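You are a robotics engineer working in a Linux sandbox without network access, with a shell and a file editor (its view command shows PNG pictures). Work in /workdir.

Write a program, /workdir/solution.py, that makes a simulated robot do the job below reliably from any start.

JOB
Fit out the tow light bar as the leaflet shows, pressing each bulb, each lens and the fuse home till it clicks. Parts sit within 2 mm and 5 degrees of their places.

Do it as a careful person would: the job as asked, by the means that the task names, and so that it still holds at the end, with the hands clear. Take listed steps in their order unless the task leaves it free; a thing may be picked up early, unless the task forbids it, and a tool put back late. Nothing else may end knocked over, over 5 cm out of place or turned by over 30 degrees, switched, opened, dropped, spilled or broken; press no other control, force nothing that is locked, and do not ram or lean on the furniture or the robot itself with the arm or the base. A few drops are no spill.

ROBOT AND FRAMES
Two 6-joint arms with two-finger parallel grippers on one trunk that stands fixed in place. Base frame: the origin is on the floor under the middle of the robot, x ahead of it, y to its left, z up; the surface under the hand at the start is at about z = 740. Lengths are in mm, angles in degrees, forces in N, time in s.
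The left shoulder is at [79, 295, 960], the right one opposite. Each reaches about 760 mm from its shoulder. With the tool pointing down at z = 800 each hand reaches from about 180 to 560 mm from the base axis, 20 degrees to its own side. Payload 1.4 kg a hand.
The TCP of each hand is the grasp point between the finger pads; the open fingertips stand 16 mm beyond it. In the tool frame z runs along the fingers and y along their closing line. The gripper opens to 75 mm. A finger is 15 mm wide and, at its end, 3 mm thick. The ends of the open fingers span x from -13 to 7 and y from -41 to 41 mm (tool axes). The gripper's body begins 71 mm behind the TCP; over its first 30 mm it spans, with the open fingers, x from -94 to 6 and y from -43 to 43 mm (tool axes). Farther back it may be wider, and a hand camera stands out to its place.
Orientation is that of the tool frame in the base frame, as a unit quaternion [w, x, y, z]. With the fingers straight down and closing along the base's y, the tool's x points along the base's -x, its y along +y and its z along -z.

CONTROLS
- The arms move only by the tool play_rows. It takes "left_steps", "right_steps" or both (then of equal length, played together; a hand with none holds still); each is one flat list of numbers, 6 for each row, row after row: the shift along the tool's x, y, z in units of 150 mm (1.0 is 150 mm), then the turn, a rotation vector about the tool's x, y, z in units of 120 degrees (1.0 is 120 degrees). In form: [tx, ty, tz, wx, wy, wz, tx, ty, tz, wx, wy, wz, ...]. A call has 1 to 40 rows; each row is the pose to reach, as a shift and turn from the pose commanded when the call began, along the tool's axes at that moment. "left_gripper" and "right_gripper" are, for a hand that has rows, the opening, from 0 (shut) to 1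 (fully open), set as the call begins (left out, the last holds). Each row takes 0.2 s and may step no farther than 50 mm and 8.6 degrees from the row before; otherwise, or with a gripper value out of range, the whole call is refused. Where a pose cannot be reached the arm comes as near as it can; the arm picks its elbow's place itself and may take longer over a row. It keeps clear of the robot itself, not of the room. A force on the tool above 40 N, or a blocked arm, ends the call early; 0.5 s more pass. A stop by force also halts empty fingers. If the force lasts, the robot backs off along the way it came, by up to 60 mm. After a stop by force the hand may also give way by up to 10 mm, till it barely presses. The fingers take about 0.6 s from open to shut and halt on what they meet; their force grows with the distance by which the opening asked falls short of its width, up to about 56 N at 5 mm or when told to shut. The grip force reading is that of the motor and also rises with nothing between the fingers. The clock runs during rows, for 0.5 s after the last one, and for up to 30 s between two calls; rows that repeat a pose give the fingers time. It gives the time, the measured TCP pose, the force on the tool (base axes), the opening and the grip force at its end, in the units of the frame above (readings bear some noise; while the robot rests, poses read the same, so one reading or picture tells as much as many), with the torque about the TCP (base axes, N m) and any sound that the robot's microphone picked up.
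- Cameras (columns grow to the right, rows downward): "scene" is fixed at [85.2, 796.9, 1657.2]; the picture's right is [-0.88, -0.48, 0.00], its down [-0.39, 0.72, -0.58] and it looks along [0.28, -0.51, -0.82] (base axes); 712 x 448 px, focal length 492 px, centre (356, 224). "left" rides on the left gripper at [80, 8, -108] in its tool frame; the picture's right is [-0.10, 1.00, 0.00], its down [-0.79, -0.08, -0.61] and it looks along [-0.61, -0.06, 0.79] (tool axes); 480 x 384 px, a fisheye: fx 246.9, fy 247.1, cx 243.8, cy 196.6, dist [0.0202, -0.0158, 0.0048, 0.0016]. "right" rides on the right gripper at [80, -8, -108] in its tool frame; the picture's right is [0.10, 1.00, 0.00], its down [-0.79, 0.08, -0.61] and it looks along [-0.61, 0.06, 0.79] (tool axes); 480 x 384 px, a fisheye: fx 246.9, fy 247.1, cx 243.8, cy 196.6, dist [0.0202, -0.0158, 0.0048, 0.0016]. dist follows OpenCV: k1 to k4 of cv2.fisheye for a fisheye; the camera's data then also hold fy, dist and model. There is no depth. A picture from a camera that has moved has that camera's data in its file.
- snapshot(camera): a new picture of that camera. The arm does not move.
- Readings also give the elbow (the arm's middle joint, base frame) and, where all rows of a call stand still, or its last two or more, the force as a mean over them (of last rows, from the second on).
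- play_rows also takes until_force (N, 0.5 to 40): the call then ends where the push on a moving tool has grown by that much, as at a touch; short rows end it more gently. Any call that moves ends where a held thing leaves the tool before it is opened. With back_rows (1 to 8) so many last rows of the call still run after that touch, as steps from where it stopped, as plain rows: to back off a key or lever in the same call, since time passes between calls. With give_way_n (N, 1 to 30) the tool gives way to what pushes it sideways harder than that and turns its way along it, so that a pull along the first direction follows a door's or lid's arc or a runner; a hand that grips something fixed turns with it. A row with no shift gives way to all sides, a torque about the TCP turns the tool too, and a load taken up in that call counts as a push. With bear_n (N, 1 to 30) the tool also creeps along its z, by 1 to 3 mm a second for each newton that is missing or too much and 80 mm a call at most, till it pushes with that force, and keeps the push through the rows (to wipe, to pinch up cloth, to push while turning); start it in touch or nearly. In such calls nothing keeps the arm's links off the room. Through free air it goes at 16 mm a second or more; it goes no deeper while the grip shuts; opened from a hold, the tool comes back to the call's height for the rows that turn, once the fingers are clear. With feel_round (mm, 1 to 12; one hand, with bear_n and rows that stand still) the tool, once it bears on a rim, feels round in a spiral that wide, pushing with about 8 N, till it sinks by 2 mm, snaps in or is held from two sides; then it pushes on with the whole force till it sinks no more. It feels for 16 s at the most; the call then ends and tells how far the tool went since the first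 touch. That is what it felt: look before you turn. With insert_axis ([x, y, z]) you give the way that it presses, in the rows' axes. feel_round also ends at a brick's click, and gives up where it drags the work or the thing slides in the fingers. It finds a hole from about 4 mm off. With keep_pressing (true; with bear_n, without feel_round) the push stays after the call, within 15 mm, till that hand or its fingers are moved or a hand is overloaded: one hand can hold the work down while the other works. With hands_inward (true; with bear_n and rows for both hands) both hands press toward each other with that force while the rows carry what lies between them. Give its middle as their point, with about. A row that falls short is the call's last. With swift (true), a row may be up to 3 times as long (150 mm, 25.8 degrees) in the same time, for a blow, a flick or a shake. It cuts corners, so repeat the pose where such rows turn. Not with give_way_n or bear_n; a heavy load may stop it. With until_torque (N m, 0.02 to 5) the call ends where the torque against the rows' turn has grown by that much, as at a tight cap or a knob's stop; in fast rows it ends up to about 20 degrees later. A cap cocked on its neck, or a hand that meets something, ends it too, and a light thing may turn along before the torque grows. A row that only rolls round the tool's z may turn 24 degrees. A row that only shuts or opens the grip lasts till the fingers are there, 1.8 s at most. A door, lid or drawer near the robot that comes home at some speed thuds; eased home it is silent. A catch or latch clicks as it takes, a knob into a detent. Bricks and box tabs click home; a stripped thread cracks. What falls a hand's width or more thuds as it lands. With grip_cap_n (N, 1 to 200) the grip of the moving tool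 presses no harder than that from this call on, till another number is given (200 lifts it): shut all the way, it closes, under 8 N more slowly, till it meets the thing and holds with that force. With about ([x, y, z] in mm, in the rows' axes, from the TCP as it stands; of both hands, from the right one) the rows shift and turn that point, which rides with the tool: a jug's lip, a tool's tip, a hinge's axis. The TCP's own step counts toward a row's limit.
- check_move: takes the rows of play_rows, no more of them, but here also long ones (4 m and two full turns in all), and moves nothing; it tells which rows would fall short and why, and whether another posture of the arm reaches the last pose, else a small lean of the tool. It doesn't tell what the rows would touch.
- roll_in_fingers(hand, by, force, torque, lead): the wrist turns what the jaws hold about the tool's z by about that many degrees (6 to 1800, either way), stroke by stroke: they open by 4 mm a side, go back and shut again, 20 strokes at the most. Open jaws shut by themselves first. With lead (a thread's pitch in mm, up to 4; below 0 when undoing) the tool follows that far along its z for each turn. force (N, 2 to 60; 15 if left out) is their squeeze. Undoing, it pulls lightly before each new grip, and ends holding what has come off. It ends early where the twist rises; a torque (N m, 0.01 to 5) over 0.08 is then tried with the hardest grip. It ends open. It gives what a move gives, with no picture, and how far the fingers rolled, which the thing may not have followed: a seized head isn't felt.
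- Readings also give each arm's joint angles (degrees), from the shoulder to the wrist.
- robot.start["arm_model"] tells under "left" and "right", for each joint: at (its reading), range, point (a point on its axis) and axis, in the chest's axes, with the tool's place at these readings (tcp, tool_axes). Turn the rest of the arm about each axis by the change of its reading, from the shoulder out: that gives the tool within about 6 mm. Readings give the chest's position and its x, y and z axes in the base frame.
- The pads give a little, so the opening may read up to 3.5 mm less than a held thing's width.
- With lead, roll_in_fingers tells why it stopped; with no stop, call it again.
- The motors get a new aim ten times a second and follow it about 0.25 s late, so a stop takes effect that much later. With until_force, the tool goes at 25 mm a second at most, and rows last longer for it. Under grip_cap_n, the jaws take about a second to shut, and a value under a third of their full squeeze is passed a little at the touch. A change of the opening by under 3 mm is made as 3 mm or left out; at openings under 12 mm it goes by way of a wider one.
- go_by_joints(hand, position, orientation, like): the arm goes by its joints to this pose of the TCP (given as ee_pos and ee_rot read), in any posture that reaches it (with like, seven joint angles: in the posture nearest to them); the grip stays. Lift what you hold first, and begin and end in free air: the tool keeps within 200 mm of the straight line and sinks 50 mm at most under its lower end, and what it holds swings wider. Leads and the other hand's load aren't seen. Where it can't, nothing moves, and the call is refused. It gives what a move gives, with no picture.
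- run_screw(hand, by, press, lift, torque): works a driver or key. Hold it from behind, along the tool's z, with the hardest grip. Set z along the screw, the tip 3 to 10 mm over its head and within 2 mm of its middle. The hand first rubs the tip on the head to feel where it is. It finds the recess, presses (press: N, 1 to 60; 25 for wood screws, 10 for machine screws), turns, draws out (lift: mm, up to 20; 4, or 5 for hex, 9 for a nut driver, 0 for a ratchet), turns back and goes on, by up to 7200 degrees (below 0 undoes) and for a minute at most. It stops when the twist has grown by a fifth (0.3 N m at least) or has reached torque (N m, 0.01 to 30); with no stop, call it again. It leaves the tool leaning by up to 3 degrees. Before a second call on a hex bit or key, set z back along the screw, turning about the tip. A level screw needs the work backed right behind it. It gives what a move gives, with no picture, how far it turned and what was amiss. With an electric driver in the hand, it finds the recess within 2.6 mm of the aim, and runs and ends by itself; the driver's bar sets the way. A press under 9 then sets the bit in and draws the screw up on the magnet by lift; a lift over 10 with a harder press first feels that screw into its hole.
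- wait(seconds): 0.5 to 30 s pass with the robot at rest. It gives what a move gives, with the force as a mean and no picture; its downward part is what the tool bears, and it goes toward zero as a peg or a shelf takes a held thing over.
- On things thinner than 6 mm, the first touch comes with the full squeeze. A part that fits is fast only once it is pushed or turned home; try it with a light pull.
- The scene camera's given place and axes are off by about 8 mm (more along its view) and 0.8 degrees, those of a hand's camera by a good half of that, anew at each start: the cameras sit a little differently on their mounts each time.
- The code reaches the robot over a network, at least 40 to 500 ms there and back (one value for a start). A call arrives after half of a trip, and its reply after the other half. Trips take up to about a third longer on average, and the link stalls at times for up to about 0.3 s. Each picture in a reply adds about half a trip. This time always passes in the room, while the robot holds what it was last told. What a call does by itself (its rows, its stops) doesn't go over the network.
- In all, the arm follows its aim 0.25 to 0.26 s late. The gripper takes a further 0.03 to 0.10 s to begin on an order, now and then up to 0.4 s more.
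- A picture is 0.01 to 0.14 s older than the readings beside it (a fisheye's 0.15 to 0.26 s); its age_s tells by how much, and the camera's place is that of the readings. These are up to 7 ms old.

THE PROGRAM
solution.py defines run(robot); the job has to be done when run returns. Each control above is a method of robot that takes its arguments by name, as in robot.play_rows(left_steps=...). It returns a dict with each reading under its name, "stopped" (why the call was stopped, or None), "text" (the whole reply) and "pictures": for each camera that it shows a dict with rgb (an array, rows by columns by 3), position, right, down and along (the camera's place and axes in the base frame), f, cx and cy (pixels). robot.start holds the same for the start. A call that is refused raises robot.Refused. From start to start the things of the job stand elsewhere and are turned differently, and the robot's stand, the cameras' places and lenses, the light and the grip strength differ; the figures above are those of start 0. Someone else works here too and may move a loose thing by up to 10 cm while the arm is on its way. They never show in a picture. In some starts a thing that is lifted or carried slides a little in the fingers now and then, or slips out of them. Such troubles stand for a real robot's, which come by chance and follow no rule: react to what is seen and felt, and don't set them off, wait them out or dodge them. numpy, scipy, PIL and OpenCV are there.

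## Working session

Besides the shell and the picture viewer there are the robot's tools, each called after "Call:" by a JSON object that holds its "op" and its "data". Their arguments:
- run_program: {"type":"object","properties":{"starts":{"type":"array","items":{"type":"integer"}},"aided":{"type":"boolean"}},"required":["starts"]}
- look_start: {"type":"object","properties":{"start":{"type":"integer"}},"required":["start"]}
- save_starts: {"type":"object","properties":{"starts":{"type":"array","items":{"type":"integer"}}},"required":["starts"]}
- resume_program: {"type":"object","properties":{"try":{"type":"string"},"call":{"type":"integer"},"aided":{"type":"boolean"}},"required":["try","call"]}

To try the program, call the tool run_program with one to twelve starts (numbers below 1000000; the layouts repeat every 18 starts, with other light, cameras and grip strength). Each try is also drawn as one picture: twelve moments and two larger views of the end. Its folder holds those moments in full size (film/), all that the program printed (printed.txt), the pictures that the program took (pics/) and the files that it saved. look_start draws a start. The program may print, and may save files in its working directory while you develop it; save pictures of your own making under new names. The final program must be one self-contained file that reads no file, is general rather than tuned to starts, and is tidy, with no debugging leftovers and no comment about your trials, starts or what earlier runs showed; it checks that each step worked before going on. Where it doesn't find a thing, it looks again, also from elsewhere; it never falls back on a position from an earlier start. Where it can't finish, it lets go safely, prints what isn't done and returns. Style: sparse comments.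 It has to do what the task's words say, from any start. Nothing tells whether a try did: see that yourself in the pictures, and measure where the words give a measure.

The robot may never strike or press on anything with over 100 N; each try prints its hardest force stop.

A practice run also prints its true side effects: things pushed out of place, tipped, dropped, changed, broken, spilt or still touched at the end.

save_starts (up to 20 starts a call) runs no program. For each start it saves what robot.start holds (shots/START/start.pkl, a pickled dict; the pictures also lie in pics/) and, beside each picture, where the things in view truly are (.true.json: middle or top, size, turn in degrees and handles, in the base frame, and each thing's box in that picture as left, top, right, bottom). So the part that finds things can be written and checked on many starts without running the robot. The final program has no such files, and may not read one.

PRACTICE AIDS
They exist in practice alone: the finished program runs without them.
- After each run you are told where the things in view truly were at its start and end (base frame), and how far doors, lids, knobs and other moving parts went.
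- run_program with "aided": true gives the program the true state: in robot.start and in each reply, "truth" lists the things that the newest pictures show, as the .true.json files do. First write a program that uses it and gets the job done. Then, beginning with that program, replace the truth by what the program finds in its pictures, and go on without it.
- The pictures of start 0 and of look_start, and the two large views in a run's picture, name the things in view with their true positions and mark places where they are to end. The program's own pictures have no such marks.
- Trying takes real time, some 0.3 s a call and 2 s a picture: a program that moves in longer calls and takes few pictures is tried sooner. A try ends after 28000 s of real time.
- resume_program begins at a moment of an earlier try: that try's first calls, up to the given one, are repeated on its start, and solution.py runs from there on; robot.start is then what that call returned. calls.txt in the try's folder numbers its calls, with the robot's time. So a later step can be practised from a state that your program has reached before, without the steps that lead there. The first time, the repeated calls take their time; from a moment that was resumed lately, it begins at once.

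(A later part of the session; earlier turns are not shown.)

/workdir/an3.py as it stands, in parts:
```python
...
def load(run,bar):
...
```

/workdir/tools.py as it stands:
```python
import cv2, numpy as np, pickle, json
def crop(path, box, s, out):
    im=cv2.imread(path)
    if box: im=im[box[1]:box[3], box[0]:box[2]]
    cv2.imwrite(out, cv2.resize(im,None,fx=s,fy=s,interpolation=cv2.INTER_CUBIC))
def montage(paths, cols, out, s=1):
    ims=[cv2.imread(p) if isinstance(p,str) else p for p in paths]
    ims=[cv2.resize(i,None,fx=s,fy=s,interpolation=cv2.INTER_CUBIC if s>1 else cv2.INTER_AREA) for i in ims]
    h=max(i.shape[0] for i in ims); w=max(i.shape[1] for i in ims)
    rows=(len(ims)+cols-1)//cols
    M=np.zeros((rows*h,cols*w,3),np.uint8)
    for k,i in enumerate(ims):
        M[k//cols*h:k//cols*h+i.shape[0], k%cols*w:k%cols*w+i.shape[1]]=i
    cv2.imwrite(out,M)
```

View /workdir/start0/pics/000_scene.png

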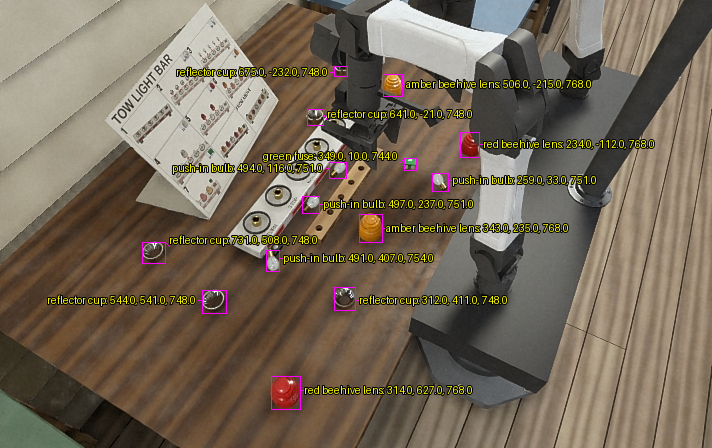

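```bash
cd /workdir; cat shots/3/pics/000_scene.true.json | head -c 3500; echo; cat an5.py | head -150
```

```text
{"time_s": 0.0, "things": [{"name": "reflector cup", "centre": [422.0, 424.0, 748.0], "size": [43.0, 43.0, 17.0], "yaw": -14.0, "tilt": 0, "foot_top_z": [740.0, 757.0], "box": [219, 139, 229, 154]}, {"name": "reflector cup", "centre": [583.0, 368.0, 748.0], "size": [43.0, 43.0, 17.0], "yaw": -35.0, "tilt": 0, "foot_top_z": [740.0, 757.0], "box": [290, 132, 308, 146]}, {"name": "reflector cup", "centre": [581.0, -160.0, 748.0], "size": [43.0, 43.0, 17.0], "yaw": 175.0, "tilt": 0, "foot_top_z": [740.0, 757.0], "box": [419, 242, 442, 263]}, {"name": "reflector cup", "centre": [589.0, 199.0, 748.0], "size": [43.0, 43.0, 17.0], "yaw": -44.0, "tilt": 0, "foot_top_z": [740.0, 757.0], "box": [327, 160, 346, 176]}, {"name": "reflector cup", "centre": [610.0, -367.0, 748.0], "size": [43.0, 43.0, 17.0], "yaw": -135.0, "tilt": 0, "foot_top_z": [740.0, 757.0], "box": [507, 300, 536, 326]}, {"name": "push-in bulb", "centre": [592.0, 315.0, 751.0], "size": [25.0, 25.0, 46.0], "yaw": 85.0, "tilt": 79, "foot_top_z": [730.0, 772.0], "box": [304, 141, 321, 151]}, {"name": "amber beehive lens", "centre": [416.0, -314.0, 768.0], "size": [51.0, 51.0, 57.0], "yaw": 61.0, "tilt": 0, "foot_top_z": [740.0, 797.0], "box": [391, 313, 425, 355]}, {"name": "push-in bulb", "centre": [359.0, 287.0, 751.0], "size": [25.0, 25.0, 46.0], "yaw": 128.0, "tilt": 79, "foot_top_z": [733.0, 769.0], "box": [220, 172, 234, 185]}, {"name": "red beehive lens", "centre": [200.0, 203.0, 768.0], "size": [51.0, 51.0, 57.0], "yaw": 90.0, "tilt": 0, "foot_top_z": [740.0, 797.0]}, {"name": "push-in bulb", "centre": [284.0, -14.0, 751.0], "size": [25.0, 25.0, 46.0], "yaw": -179.0, "tilt": 79, "foot_top_z": [735.0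, 768.0], "box": [239, 254, 264, 273]}, {"name": "white beehive lens", "centre": [590.0, -535.0, 768.0], "size": [51.0, 51.0, 57.0], "yaw": 160.0, "tilt": 0, "foot_top_z": [740.0, 797.0], "box": [575, 360, 615, 405]}, {"name": "push-in bulb", "centre": [346.0, -185.0, 751.0], "size": [25.0, 25.0, 46.0], "yaw": -2.0, "tilt": 79, "foot_top_z": [735.0, 768.0], "box": [315, 299, 342, 315]}, {"name": "red beehive lens", "centre": [574.0, 32.0, 768.0], "size": [51.0, 51.0, 57.0], "yaw": 65.0, "tilt": 0, "foot_top_z": [740.0, 797.0], "box": [359, 183, 383, 213]}, {"name": "push-in bulb", "centre": [288.0, -126.0, 751.0], "size": [25.0, 25.0, 46.0], "yaw": -125.0, "tilt": 79, "foot_top_z": [735.0, 768.0], "box": [275, 286, 290, 312]}, {"name": "amber beehive lens", "centre": [433.0, 246.0, 768.0], "size": [51.0, 51.0, 57.0], "yaw": 137.0, "tilt": 0, "foot_top_z": [740.0, 797.0], "box": [253, 162, 277, 187]}, {"name": "green fuse", "centre": [357.0, -234.0, 744.0], "size": [29.0, 9.0, 34.0], "yaw": 11.0, "tilt": 90, "foot_top_z": [740.0, 749.0], "box": [337, 315, 363, 336]}]}
from an4 import *
V,g=pickle.load(open('V3.pkl','rb'))
def ortho(P,V,nrm,mind=400):
    ims=[]
    for c in V:
        uv=c.proj(P,c.Tb).astype(np.float32);im=cv2.remap(c.rgb.astype(np.float32),uv[...,0],uv[...,1],cv2.INTER_CUBIC,borderValue=(np.nan,)*3)
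        fm=cv2.remap(c.fm,uv[...,0],uv[...,1],cv2.INTER_NEAREST)
        v=c.Tb[:3,3]-P;d=np.linalg.norm(v,axis=-1);w=np.clip(v@nrm/d,0,1)**2/(d/100)**5*(fm==0)*np.isfinite(im[...,0])
        ims.append((np.nan_to_num(im)*w[...,None],w))
    return (sum(i[0] for i in ims)/(sum(i[1] for i in ims)[...,None]+1e-12)).clip(0,255).astype(np.uint8)[...,::-1].copy()
def grid(im,u0,du,v0,dv,step=10):
    for u in range(-400,400,step):
        x=int(round((u-u0)/du))
        if 0<=x<im.shape[1]:
            cv2.line(im,(x,0),(x,12 if u%50 else 25),(0,255,255),1)
            if u%50==0: cv2.putText(im,str(u),(x+2,24),0,.45,(0,255,255))
    for v in range(-400,400,step):
        y=int(round((v-v0)/dv))
        if 0<=y<im.shape[0]: cv2.line(im,(0,y),(12,y),(0,255,255),1);cv2.putText(im,str(v),(14,y+4),0,.4,(0,255,255))
    return im
if __name__=='__main__':
  r=.3;ys=np.arange(250,-320,-r);out=[]
  X,Y=np.meshgrid(np.arange(50,-80,-r),ys,indexing='ij');out.append(grid(ortho(np.stack([X,Y,0*X+48.5],-1),V,np.array([0,0,1.])),250,-r,50,-r))
  for xf in (-50,):
    Z,Y=np.meshgrid(np.arange(70,0,-r),ys,indexing='ij');out.append(grid(ortho(np.stack([0*Y+xf,Y,Z],-1),V,np.array([-1,0,0.])),250,-r,70,-r))
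  X,Y=np.meshgrid(np.arange(-100,-160,-r),ys,indexing='ij');out.append(grid(ortho(np.stack([X,Y,0*X+26],-1),V,np.array([0,0,1.])),250,-r,-100,-r))
  X,Y=np.meshgrid(np.arange(25,-25,-r),ys,indexing='ij');out.append(grid(ortho(np.stack([X,Y,0*X+62],-1),V,np.array([0,0,1.])),250,-r,25,-r))
  cv2.imwrite('v/b.png',np.vstack(out))
```

```bash
cd /workdir; cat an2.py; echo ------; cat an4.py; echo -----; cat an6.py; echo; echo -----; cat an7.py
```

```text
from tools import *
from cam import *
from scipy.optimize import least_squares
def se3(x): return T_of(rod(x[3:6]),x[:3])
def holes(rgb):
    f=cv2.GaussianBlur(rgb.astype(np.float32),(0,0),.7)
    R,G,B=f[...,0],f[...,1],f[...,2]
    dark=(f.max(2)<55).astype(np.uint8)
    n,lab,st,ce=cv2.connectedComponentsWithStats(dark)
    brass=(G-B>28)&(G>.76*R)&(R>80)
    out=[]
    for i in range(1,n):
        if not 8<st[i,4]<900: continue
        m=(lab==i).astype(np.uint8)
        ring=(cv2.dilate(m,np.ones((7,7),np.uint8))>0)&~(cv2.dilate(m,np.ones((3,3),np.uint8))>0)
        if brass[ring].mean()>.3: out.append(ce[i])
    return np.array(out).reshape(-1,2)
if __name__=='__main__':
    L=pickle.load(open('runs/006_start3/log.pkl','rb'))
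    S=[l for l in L if l[0]=='snap']
    for l in S:
        c=Cam(l[2]['pictures'][l[1]]);h=holes(c.rgb)
        print(l[1],np.round(c.hit(h,805)[:,:2]).astype(int).tolist())
------
from an3 import *
np.set_printoptions(linewidth=200,suppress=True,precision=2)
def grav(arm,q):
    T,P,A=arm.fk(q,True)
    com=[(P[1]+P[2])/2,(P[2]+P[3])/2,P[4],T[:3,3]-T[:3,2]*110-T[:3,0]*40];ms=[1.2,1.0,.4,.8];first=[1,2,3,5]
    tau=np.zeros(6)
    for c,m,f in zip(com,ms,first):
        for j in range(f+1): tau[j]+=A[j]@np.cross(c-P[j],[0,0,-9.81*m])/1000
    return tau
def fit(V,bar,use,verbose=True):
    for c in V:
        c.tau=grav(c.arm,c.q);c.M=np.linalg.inv(c.arm.fk(c.q))@T_of(np.eye(3),bar)@c.Tr
    def pred(x,c):
        a=x[5:].reshape(2,-1)[int(c.h=='right')]
        q=c.q+a[:6]+a[6:12]*c.tau*use[0]+a[18:24]*(c.q-c.arm.at)/100*use[1]
        T=c.arm.fk(q)@se3(np.r_[a[12:15],np.radians(a[15:18])])@c.M
        T=np.linalg.inv(T_of(rod([0,0,np.radians(x[3])]),bar+x[:3]))@T
        return T
    def f(x):
        o=[]
        for c in V:
            T=pred(x,c);Tb=c.Tb.copy();Tb[:3,3]=(Tb[:3,3]-[0,0,50])*(1+x[4]/100)+[0,0,50]
            o.append(np.r_[T[:3,3]-Tb[:3,3],4*Rot.from_matrix(T[:3,:3]@Tb[:3,:3].T).as_rotvec(degrees=True)])
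        a=x[5:].reshape(2,-1)
        return np.r_[np.concatenate(o),(a/np.r_[[5]*6,[5]*6,[8]*3,[3]*3,[10]*6]).ravel()]
    r=least_squares(f,np.zeros(5+48),loss='soft_l1',f_scale=2,max_nfev=20)
    e=r.fun[:6*len(V)].reshape(-1,6)/[1,1,1,4,4,4]
    print('use',use,'bar',bar+r.x[:3],r.x[3:5],'mad',np.median(np.abs(e),0)*1.48,'rms',np.sqrt((e**2).mean(0)))
    print(r.x[5:].reshape(2,4,6))
    return r.x,e
if __name__=='__main__':
    V,g=pickle.load(open('V3.pkl','rb'));bar=np.array([500,-10,740.])
    for use in ((0,0),(1,0),(1,1)): x,e=fit(V,bar,use)
    for c,ee in zip(V,e): print(c.h[0],c.q.round(),ee)
-----
from an4 import *
G=dict(p=85.,R=28.1,r=2.76,zr=42.,zs=54.,rh=6.95,ro=9.6,zt=40.,xf=-50.,xb=33.,y0=228.,y1=-277.,zb=16.,s0=204.5,sl=63.5,sp=98.8,sz0=20.,sz1=35.,
       hy0=-227.,hy1=-263.,hx=8.,hz=54.,kx=-117.,ky=-22.5,ka=0.,kr=8.,kw=20.,kl=152.5,kh=127.5,xs=-50.)
GR=np.array([.4,.45,.15]);BL=np.array([0,.3,.7]);GB=np.array([0,.5,.5])
def model(g):
    o=[]
    def line(a,b,n,rho,w,face=None,tag=0):
        a,b=np.array(a,float),np.array(b,float);s=(np.arange(n)+.5)/n;t=(b-a)/np.linalg.norm(b-a)
        o.append(np.c_[a+s[:,None]*(b-a),np.tile(np.r_[t,rho,w,face if face is not None else [0,0,0],tag],(n,1))])
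    def circ(c,R,n,sg,rho,w,tag=0):
        a=np.linspace(0,2*np.pi,n,endpoint=False);e=np.c_[np.cos(a),np.sin(a),0*a];t=np.c_[-np.sin(a),np.cos(a),0*a]
        o.append(np.c_[c+R*e,t*sg,np.tile(np.r_[rho,w,0,0,0,tag],(n,1))])
    for i in range(5):
        y=(i-2)*g['p']
        for s in (1,-1): circ([0,y,g['zr']],g['R'],30,s,g['r'],GR,0)
        circ([0,y,g['zs']],g['rh'],14,1,0,GR,1)
        a=g['s0']-i*g['sp'];b=a-g['sl'];x=g['xs'];f=[-1,0,0]
        line([x,a,g['sz1']],[x,b,g['sz1']],6,0,-GB,f,2);line([x,b,g['sz1']],[x,b,g['sz0']],4,0,-GB,f,2);line([x,a,g['sz0']],[x,a,g['sz1']],4,0,-GB,f,2)
    e=3;z=g['zt']-e
    line([g['xb']-e,g['y1']+8,z],[g['xb']-e,g['y0']-8,z],50,e,-BL,None,3)
    line([g['xb']-8,g['y0']-e,z],[g['xf']+8,g['y0']-e,z],10,e,-BL,[0,-1,0],3)
    line([g['xf']+8,g['y1']+e,z],[g['xb']-8,g['y1']+e,z],10,e,-BL,[0,1,0],3)
    line([g['xf']+e,g['y0']-8,g['zb']+e],[g['xf']+e,g['y1']+8,g['zb']+e],40,e,-BL,[-1,0,0],3)
    hx,a,b=g['hx'],g['hy0'],g['hy1'];z0,z1=g['zt'],g['hz']
    line([-hx,a,z0],[-hx,b,z0],10,0,GR,[-1,0,0],4);line([hx,b,z1],[hx,a,z1],10,0,GR,None,4)
    line([hx,a,z1],[-hx,a,z1],4,0,GR,[0,-1,0],4);line([-hx,b,z1],[hx,b,z1],4,0,GR,[0,1,0],4)
    line([hx,a,z0],[-hx,a,z0],4,0,GR,[0,1,0],4);line([-hx,b,z0],[hx,b,z0],4,0,GR,[0,-1,0],4)
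    line([-hx,a,z1],[-hx,a,z0],4,0,GR,[0,-1,0],4);line([-hx,b,z0],[-hx,b,z1],4,0,GR,[0,1,0],4)
    n0=len(o)
    for i in range(5): circ([0,g['kh']-50*i,19],g['kr'],14,1,0,GR,5)
    line([g['kw'],-150,19],[g['kw'],150,19],20,0,-GR,None,6);line([-g['kw'],150,19],[-g['kw'],-150,19],20,0,-GR,None,6)
    line([18,g['kl'],19],[-18,g['kl'],19],5,0,-GR,None,6);line([-18,-g['kl'],19],[18,-g['kl'],19],5,0,-GR,None,6)
    R=rod([0,0,np.radians(g['ka'])])
    for m in o[n0:]: m[:,:3]=m[:,:3]@R.T+[g['kx'],g['ky'],0];m[:,3:6]=m[:,3:6]@R.T
    return np.vstack(o)
def place(c,T,M):
    P,Tn,rho=M[:,:3],M[:,3:6],M[:,6]
    v=P-T[:3,3];n=np.cross(v,Tn);n/=np.linalg.norm(n,axis=1)[:,None]
    Q=P+n*rho[:,None];u=c.proj(Q,T);d=c.proj(Q+Tn*.5,T)-u;d/=np.linalg.norm(d,axis=1)[:,None]
    N=np.c_[-d[:,1],d[:,0]];N*=np.sign(np.sum(N*(c.proj(Q+n*.5,T)-u),1))[:,None]
    return u,N
def search(im,u,N,W,w):
    s=np.arange(-w-1,w+1.01,.5);xy=(u[:,None]+N[:,None]*s[None,:,None]).astype(np.float32)
    pr=np.einsum('nkc,nc->nk',cv2.remap(im,xy[...,0],xy[...,1],cv2.INTER_CUBIC,borderValue=(np.nan,)*3),W)
    g=np.nan_to_num(pr[:,2:]-pr[:,:-2]);s=s[1:-1]
    k=np.argmax((g*(1-.3*np.abs(s)/w))[:,1:-1],1)+1;i=np.arange(len(u))
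    a,b,cc=g[i,k-1],g[i,k],g[i,k+1];off=np.clip((a-cc)/(2*(a-2*b+cc)-1e-6),-1,1)*.5
    return s[k]+off,b*(b>=np.maximum(a,cc))
def measure(c,T,g,w):
    M=model(g);u,N=place(c,T,M)
    d,st=search(c.im,u,N,M[:,7:10],w);v=T[:3,3]-M[:,:3];dist=np.linalg.norm(v,axis=1)
    ok=(st>10)&(u[:,0]>3)&(u[:,0]<476)&(u[:,1]>3)&(u[:,1]<380)&(dist<380)&(np.sum(v*M[:,10:13],1)>=0.1*dist*np.abs(M[:,10:13]).sum(1))
    ok&=c.fm[np.clip(u[:,1],0,383).astype(int),np.clip(u[:,0],0,479).astype(int)]==0
    return ok,u+N*d[:,None],N
def ba(V,g,keys,ws=(3,2,1.5)):
    for w in ws:
        Ms=[measure(c,c.Tb,g,w) for c in V]
        for it in range(4):
            M0=model(g);dM=[model({**g,k:g[k]+.01}) for k in keys];n=len(keys)
            H=np.zeros((n+6*len(V),)*2);b=np.zeros(len(H));E=[];tag=[]
            for i,(c,(ok,m,N)) in enumerate(zip(V,Ms)):
                f=lambda T,M:np.sum((place(c,T,M[ok])[0]-m[ok])*N[ok],1)
                e=f(c.Tb,M0);Jm=np.array([(f(c.Tb,M)-e)/.01 for M in dM]+[(f(c.Tb@se3(x*1e-4),M0)-e)/1e-4 for x in np.eye(6)]).T
                wt=1/(1+(e/.35)**2);ix=np.r_[:n,n+6*i:n+6*i+6];H[np.ix_(ix,ix)]+=Jm.T@(Jm*wt[:,None]);b[ix]-=Jm.T@(wt*e);E.append(e);tag.append(M0[ok,13])
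            x=np.linalg.solve(H+np.eye(len(H))*.01,b)
            g={**g,**{k:g[k]+x[i] for i,k in enumerate(keys)}}
            for i,c in enumerate(V): c.Tb=c.Tb@se3(x[n+6*i:n+6*i+6])
        E=np.concatenate(E);tag=np.concatenate(tag)
    print({k:round(float(v),2) for k,v in g.items()},[(int((tag==t).sum()),round(float(np.median(np.abs(E[tag==t]))),2)) for t in range(7)])
    return g
def draw(c,g):
    im=cv2.resize(c.rgb[...,::-1],None,fx=2,fy=2,interpolation=cv2.INTER_CUBIC)
    ok=measure(c,c.Tb,g,1.5)[0]
    for p,k in zip(place(c,c.Tb,model(g))[0],ok): cv2.circle(im,(int(p[0]*2+1),int(p[1]*2+1)),1,(0,255,0) if k else (255,0,255),-1)
    return im
if __name__=='__main__':
    V,_=pickle.load(open('V3.pkl','rb'))
    for c in V: c.Tb[2,3]-=8;c.im=cv2.GaussianBlur(c.rgb.astype(np.float32),(0,0),.6)
    keys=[k for k in G if k not in ('p','zt','xf','kl')]
    g=ba(V,G,keys,(4,3,3,2,2,1.5));g['zt']=g['zr']-2
    g=ba(V,g,keys+['p','zt','xf','kl'],(2,1.5,1.5))
    pickle.dump((V,g),open('V3b.pkl','wb'))
    montage([draw(c,g)[:420] for c in [V[3],V[7],V[8],V[30]]],2,'v/b.png')

-----
from an6 import *
V,g=pickle.load(open('V3b.pkl','rb'))
L=pickle.load(open('runs/006_start3/log.pkl','rb'))
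truth=[l for l in L if l[0]=='snap'][0][2]['truth']
bar=np.array([505,-24,740.])
pts=[]
for t in truth:
    if 'lens' not in t['name'] and 'fuse' not in t['name']: continue
    if 'white' in t['name']: continue
    A=np.zeros((3,3));b=np.zeros(3);n=0
    for c in V:
        f=c.im;R,Gc,B=f[...,0],f[...,1],f[...,2]
        m={'r':(R-1.8*Gc>10),'a':(R-3*B>10)&(Gc>.45*R),'g':(Gc-R>25)}[t['name'][0]]
        u=c.proj(np.array(t['centre'])-bar,c.Tb)
        if not(30<u[0]<450 and 30<u[1]<170): continue
        k,lab,st,ce=cv2.connectedComponentsWithStats(m.astype(np.uint8))
        d=np.linalg.norm(ce-u,axis=1)+1e3*(st[:,4]<60);i=d[1:].argmin()+1
        if d[i]>15: continue
        r=c.ray_c(np.argwhere(lab==i)[:,::-1]).mean(0)@c.Tb[:3,:3].T;r/=np.linalg.norm(r);Q=np.eye(3)-np.outer(r,r);A+=Q;b+=Q@c.Tb[:3,3];n+=1
    if n>4: X=np.linalg.solve(A,b);print(t['name'],n,t['centre'],X,np.array(t['centre'])-X)
for c in V: c.Tr[2,3]+=0
for use in ((0,0),(1,0),(1,1)): x,e=fit(V,np.array([500,-10,740.]),use)
```

```bash
cd /workdir; python -c "
from tools import *
import glob
p=sorted(glob.glob('runs/006_start3/pics/*_left.png'));print(len(p))
montage(p[1:24:3],4,'v/a.png',0.9)
"; cat runs/006_start3/solution.py | tail -40
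```

```text
25
    def T(s,h): return s.arm[h].fk(s.q(h))
    def move(s,h,T,step=30,hold=1,**kw):
        q,e=s.arm[h].ik(T,s.q(h))
        if e>1 or q[2]<30: print('unreachable',T[:3,3],e,q);return None
        D=np.linalg.inv(s.cmd[h])@T
        v=Rot.from_matrix(D[:3,:3]).as_rotvec(degrees=True);t=D[:3,3]
        n=int(max(np.linalg.norm(t)/step,np.linalg.norm(v)/7))+1
        rows=[x for k in list(range(1,n+1))+[n]*hold for x in np.r_[t*k/n/150,v*k/n/120]]
        s.r=r=s.robot.play_rows(**{h+'_steps':[float(x) for x in rows]},**kw)
        s.cmd[h]=T
        r.pop('truth',None)
        s.log.append(('move',h,T,q,r))
        M=pose(r,h)
        print(h,n,np.round(T[:3,3],1),'err',np.round(M[:3,3]-T[:3,3],1),np.round(s.q(h)-q,2),r[h+'_ft_force'],r['stopped'])
        return r
    def snap(s,c):
        r=s.robot.snapshot(camera=c);s.log.append(('snap',c,r,s.r));return r
    def at(s,h,p,tilt,head=0,side=0):
        az=np.degrees(np.arctan2(p[1]-(300 if h=='left' else -300),p[0]-60))
        return T_of(tool_R(az+head,tilt,side),p)
    def save(s): pickle.dump(s.log,open('log.pkl','wb'))
def run(robot):
    x=X(robot);rng=np.random.default_rng(1)
    for h,sg in (('left',1),('right',-1)):
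        o='right' if h=='left' else 'left'
        x.move(o,x.at(o,[250,-sg*480,1000],0))
        n=0
        while n<22:
            p=np.array([rng.uniform(330,560),sg*rng.uniform(-100,260),rng.uniform(850,1000)])
            T=x.at(h,p,rng.uniform(-25,40),rng.uniform(-45,45),rng.uniform(-20,20))
            q,e=x.arm[h].ik(T,x.q(h))
            if e>1 or q[2]<45 or abs(q[3])>82: continue
            if x.move(h,T): x.snap(h);n+=1
        x.move(h,x.at(h,[480,sg*120,850],25));x.snap(h)
        T=x.cmd[h].copy()
        for d in ([1,0,0],)*4+([-1,0,0],)*4+([0,1,0],)*4+([0,-1,0],)*4+([0,0,1],)*3+([0,0,-1],)*3:
            T=T.copy();T[:3,3]+=d;x.move(h,T,hold=0)
        x.snap(h);x.snap('scene')
        x.move(h,x.at(h,[400,sg*200,980],0))
    x.save()
```

View /workdir/v/a.png

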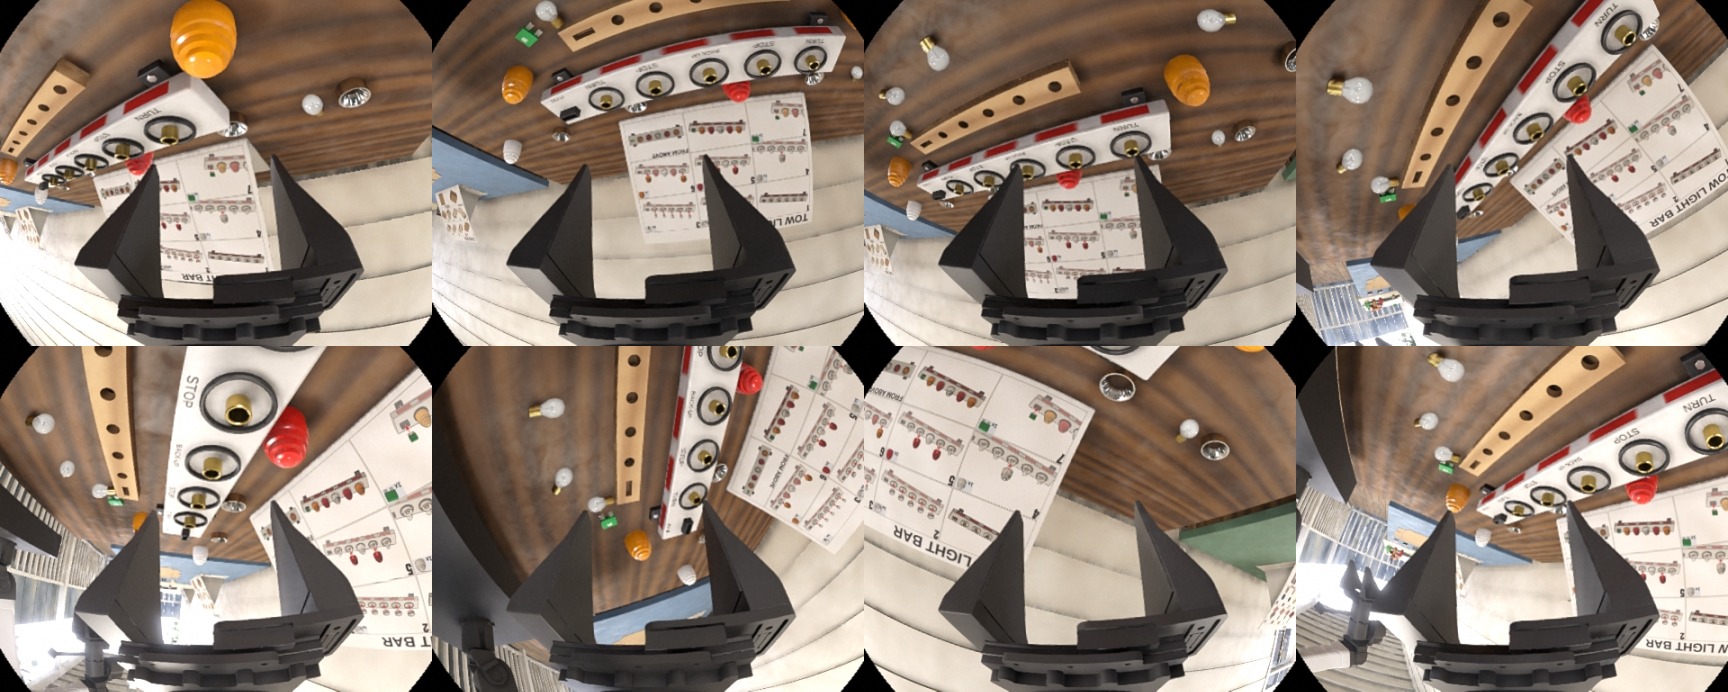

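```bash
cd /workdir; python -c "
from tools import *
montage([cv2.imread(f'shots/{i}/pics/000_left.png')[:300] for i in range(20) if i!=19]+[cv2.imread('shots/36/pics/000_left.png')[:300]],5,'v/a.png',0.75)
"
```

```text
(no output)
```

View /workdir/v/a.png

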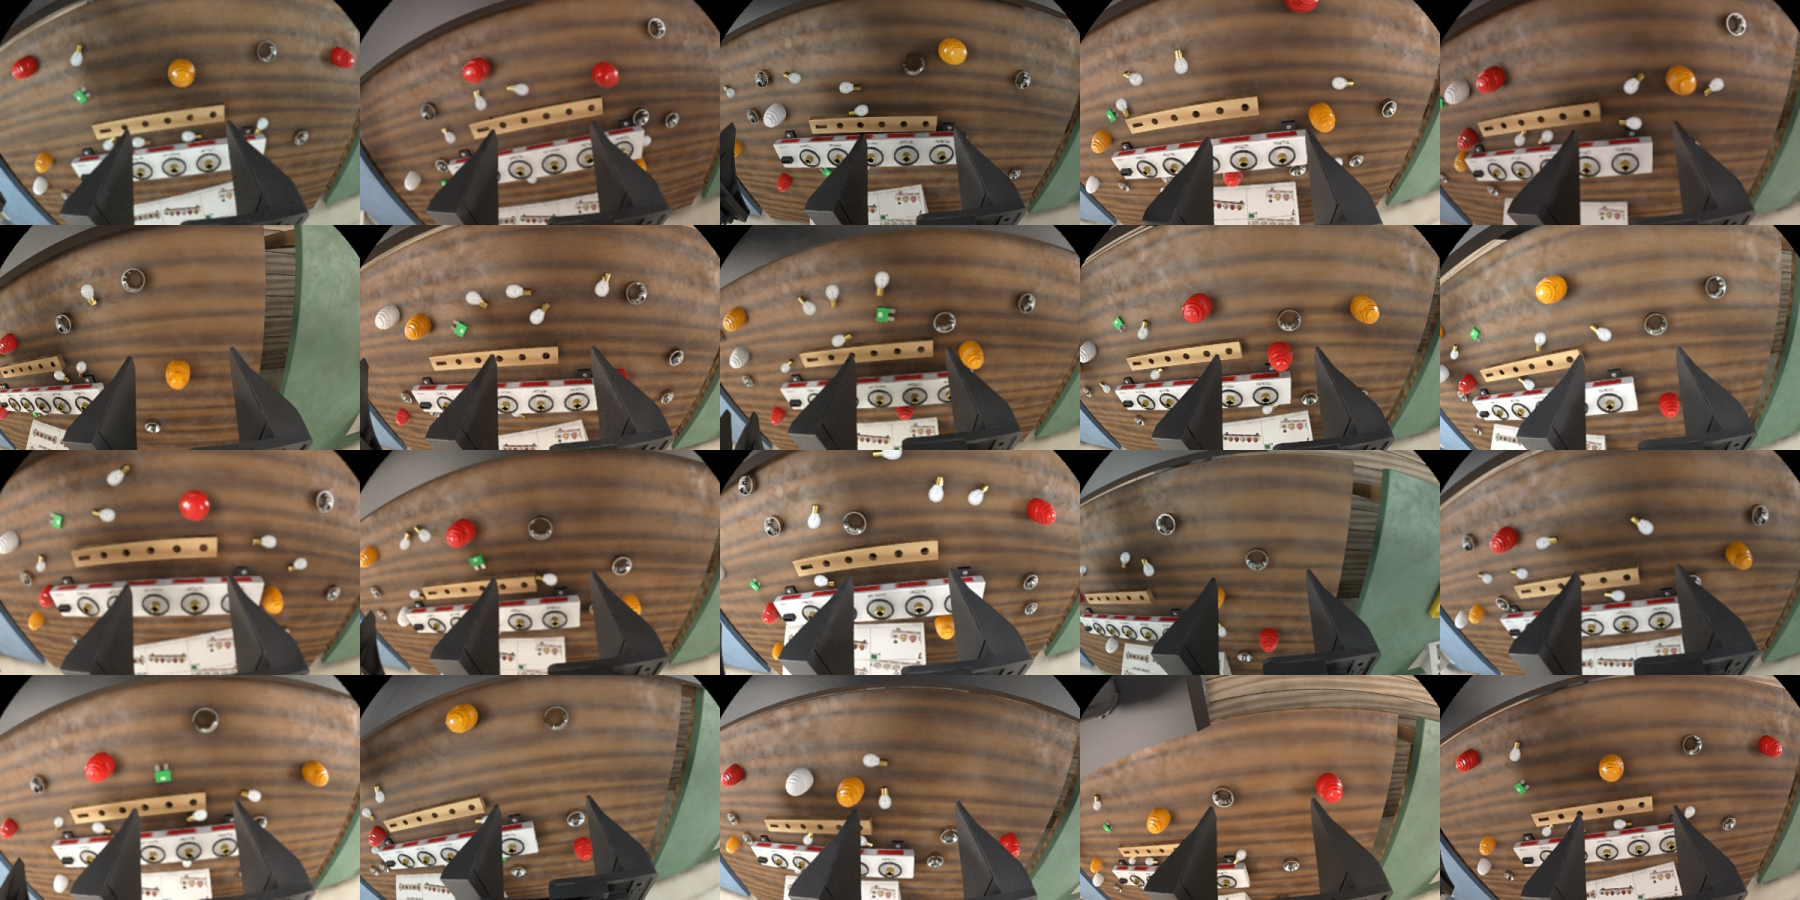

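```bash
cd /workdir; python -c "
import pickle,numpy as np
exec(open('src/a_geo.py').read())
for i in (0,1,5,13,36):
    s=pickle.load(open(f'shots/{i}/start.pkl','rb'))
    if i==0: print(list(s.keys())); print(s['arm_model']['left']); print({k:v for k,v in s['pictures']['left'].items() if k!='rgb'})
    print(i,s['chest position'],s['left_ee_pos'],s['right_ee_pos'])
"; sed -n 1,200p an8.py | head -60; tail -45 runs/007_start3/solution.py
```

```text
['stopped', 'text', 't', 'left_ee_pos', 'left_ee_rot', 'left_ft_force', 'left_torque', 'left_grip_width', 'left_grasp_force', 'left_joint angles', 'left_elbow', 'right_ee_pos', 'right_ee_rot', 'right_ft_force', 'right_torque', 'right_grip_width', 'right_grasp_force', 'right_joint angles', 'right_elbow', 'chest position', 'chest axes', 'pictures', 'arm_model']
{'at': [13.68, 10.33, 0.0, 87.01, 82.62, 90.33, 13.8], 'range': [[-148.0, 173.0], [-88.0, 118.0], [0.0, 0.0], [2.0, 175.0], [-88.0, 88.0], [2.0, 178.0], [-118.0, 118.0]], 'point': [[60.0, 300.0, -40.9], [79.4, 295.2, 0.0], [79.4, 295.2, 0.0], [125.4, 284.0, 259.7], [369.0, 224.8, 287.9], [407.4, 215.4, 213.9], [369.1, 225.0, 178.6]], 'axis': [[0.0, 0.0, -1.0], [0.2365, 0.9716, 0.0], [0.0, 0.0, 0.0], [0.2365, 0.9716, 0.0], [0.2365, 0.9716, 0.0], [0.9716, -0.2365, 0.0007], [-0.002, -0.0054, 1.0]], 'slides': [False, False, False, False, False, False, False], 'tcp': [325.4, 225.6, 47.5], 'tool_axes': [[-1.0, -0.0022, -0.002], [-0.0022, 1.0, 0.0054], [0.002, 0.0054, -1.0]]}
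{'position': array([ 245.5,  233. , 1115.8]), 'right': array([0.0946, 0.9955, 0.0061]), 'down': array([ 0.7869, -0.0785,  0.6121]), 'along': array([ 0.6098, -0.0532, -0.7908]), 'f': 246.9, 'cx': 243.8, 'cy': 196.6, 'fy': 247.1, 'dist': array([ 0.0202, -0.0158,  0.0048,  0.0016]), 'model': 'fisheye', 'age_s': 0.237}
0 [-0.1, -0.0, 960.0] [325.3, 225.7, 1007.6] [267.9, -48.1, 977.9]
1 [-0.1, 0.3, 960.1] [296.1, 349.7, 1014.6] [316.3, -348.0, 973.4]
5 [0.1, 0.0, 960.1] [302.7, 390.4, 977.3] [279.3, -276.6, 1011.6]
13 [-0.0, -0.0, 960.1] [283.8, 428.6, 975.0] [289.1, -168.4, 1022.1]
36 [-0.1, 0.0, 960.0] [296.3, 261.3, 1015.9] [266.2, -58.9, 977.7]
import an6
from an6 import *
src=open('an6.py').read().replace("line([x,a,g['sz1']],[x,b,g['sz1']],6,0,-GB,f,2);","line([x,a,g['sz1']],[x,b,g['sz1']],6,0,-GB,f,2);line([x,b,g['sz0']],[x,a,g['sz0']],6,0,-GB,f,2);").split("if __name__")[0]
exec(src)
V,g=pickle.load(open('V3b.pkl','rb'));g['sz0']=20.;g['p']=85.
g=ba(V,g,[k for k in g if k not in ('p','ro')],(2,1.5,1.5))
for c in V: c.Tb[2,3]-=g['zt']-40
d=g['zt']-40
print(d)
        s.log.append(('move',h,T,q,r))
        M=pose(r,h)
        print(h,n,np.round(T[:3,3],1),'err',np.round(M[:3,3]-T[:3,3],1),np.round(s.q(h)-q,2),r[h+'_ft_force'],r['stopped'])
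        return r
    def snap(s,c):
        r=s.robot.snapshot(camera=c);s.log.append(('snap',c,r,s.r));return r
    def at(s,h,p,tilt,head=0,side=0):
        az=np.degrees(np.arctan2(p[1]-(300 if h=='left' else -300),p[0]-60))
        return T_of(tool_R(az+head,tilt,side),p)
    def save(s): pickle.dump(s.log,open('log.pkl','wb'))
def run(robot):
    x=X(robot)
    x.move('right',x.at('right',[300,-300,1000],0))
    x.move('left',T_of(tool_R(0,0),[330,130,900]))
    x.move('right',T_of(tool_R(75,55),[350,-20,960]))
    for hd in (0,-45,-90,-130,45,75):
        x.move('left',T_of(tool_R(hd,0),np.array([374,130,900])-44*tool_R(hd,0)@[-1,0,0]),hold=2);x.snap('right');x.snap('scene')
    x.move('left',T_of(tool_R(-90,0),[374,174,900]))
    x.move('right',T_of(tool_R(75,55),[350,0,920]),hold=2);x.snap('right')
    for g in (1,.7,.5,.33,.15,0.):
        x.move('left',x.cmd['left'],hold=4,left_gripper=g);x.snap('left');x.snap('right')
    x.move('left',T_of(tool_R(0,0),[340,130,900]),hold=2);x.snap('right')
    x.move('left',T_of(tool_R(0,0),[340,130,990]),hold=2);x.snap('right')
    x.move('right',x.at('right',[300,-300,1000],0))
    # reach limit
    x.move('left',x.at('left',[500,400,900],30))
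    for tilt in (30,45):
      for r in range(570,700,5):
        T=x.at('left',[60+r*np.cos(.2),300+r*np.sin(.2),860],tilt);q,e=x.arm['left'].ik(T,x.q('left'))
        if e>1: break
        if q[2]>45: continue
        D=np.linalg.inv(x.cmd['left'])@T
        print(tilt,r,q.round(1),robot.check_move(left_steps=[float(v) for v in np.r_[D[:3,3]/150,Rot.from_matrix(D[:3,:3]).as_rotvec(degrees=True)/120]])['text'])
    for p,tilt in (([260,300,770],30),([220,300,770],0),([180,300,770],0),([140,300,770],0),([140,300,770],-30),([100,300,770],-30),([240,0,770],30),([200,0,770],20),([200,0,770],0),([200,300,770],20),([200,300,770],30),([160,0,770],-38),([120,0,770],-38)):
        T=T_of(tool_R(0,tilt),p);D=np.linalg.inv(x.cmd['left'])@T
        print(p,tilt,robot.check_move(left_steps=[float(v) for v in np.r_[D[:3,3]/150,Rot.from_matrix(D[:3,:3]).as_rotvec(degrees=True)/120]])['text'])
    # press on the table with shut fingers
    for tilt,px in ((10,400),(35,470)):
        x.move('left',x.at('left',[px,540,800],tilt))
        for z in (770,762,758,754,750,746,742,738,734,730,740,750,760,790):
            r=x.move('left',x.at('left',[px,540,z],tilt),step=8,hold=2)
            print('   mean',r.get('left_mean force'),r['left_torque'])
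            if r['stopped']: print(r['text']);x.cmd['left']=x.T('left');break
            if z in (770,746,730): x.snap('left')
    x.save()
```

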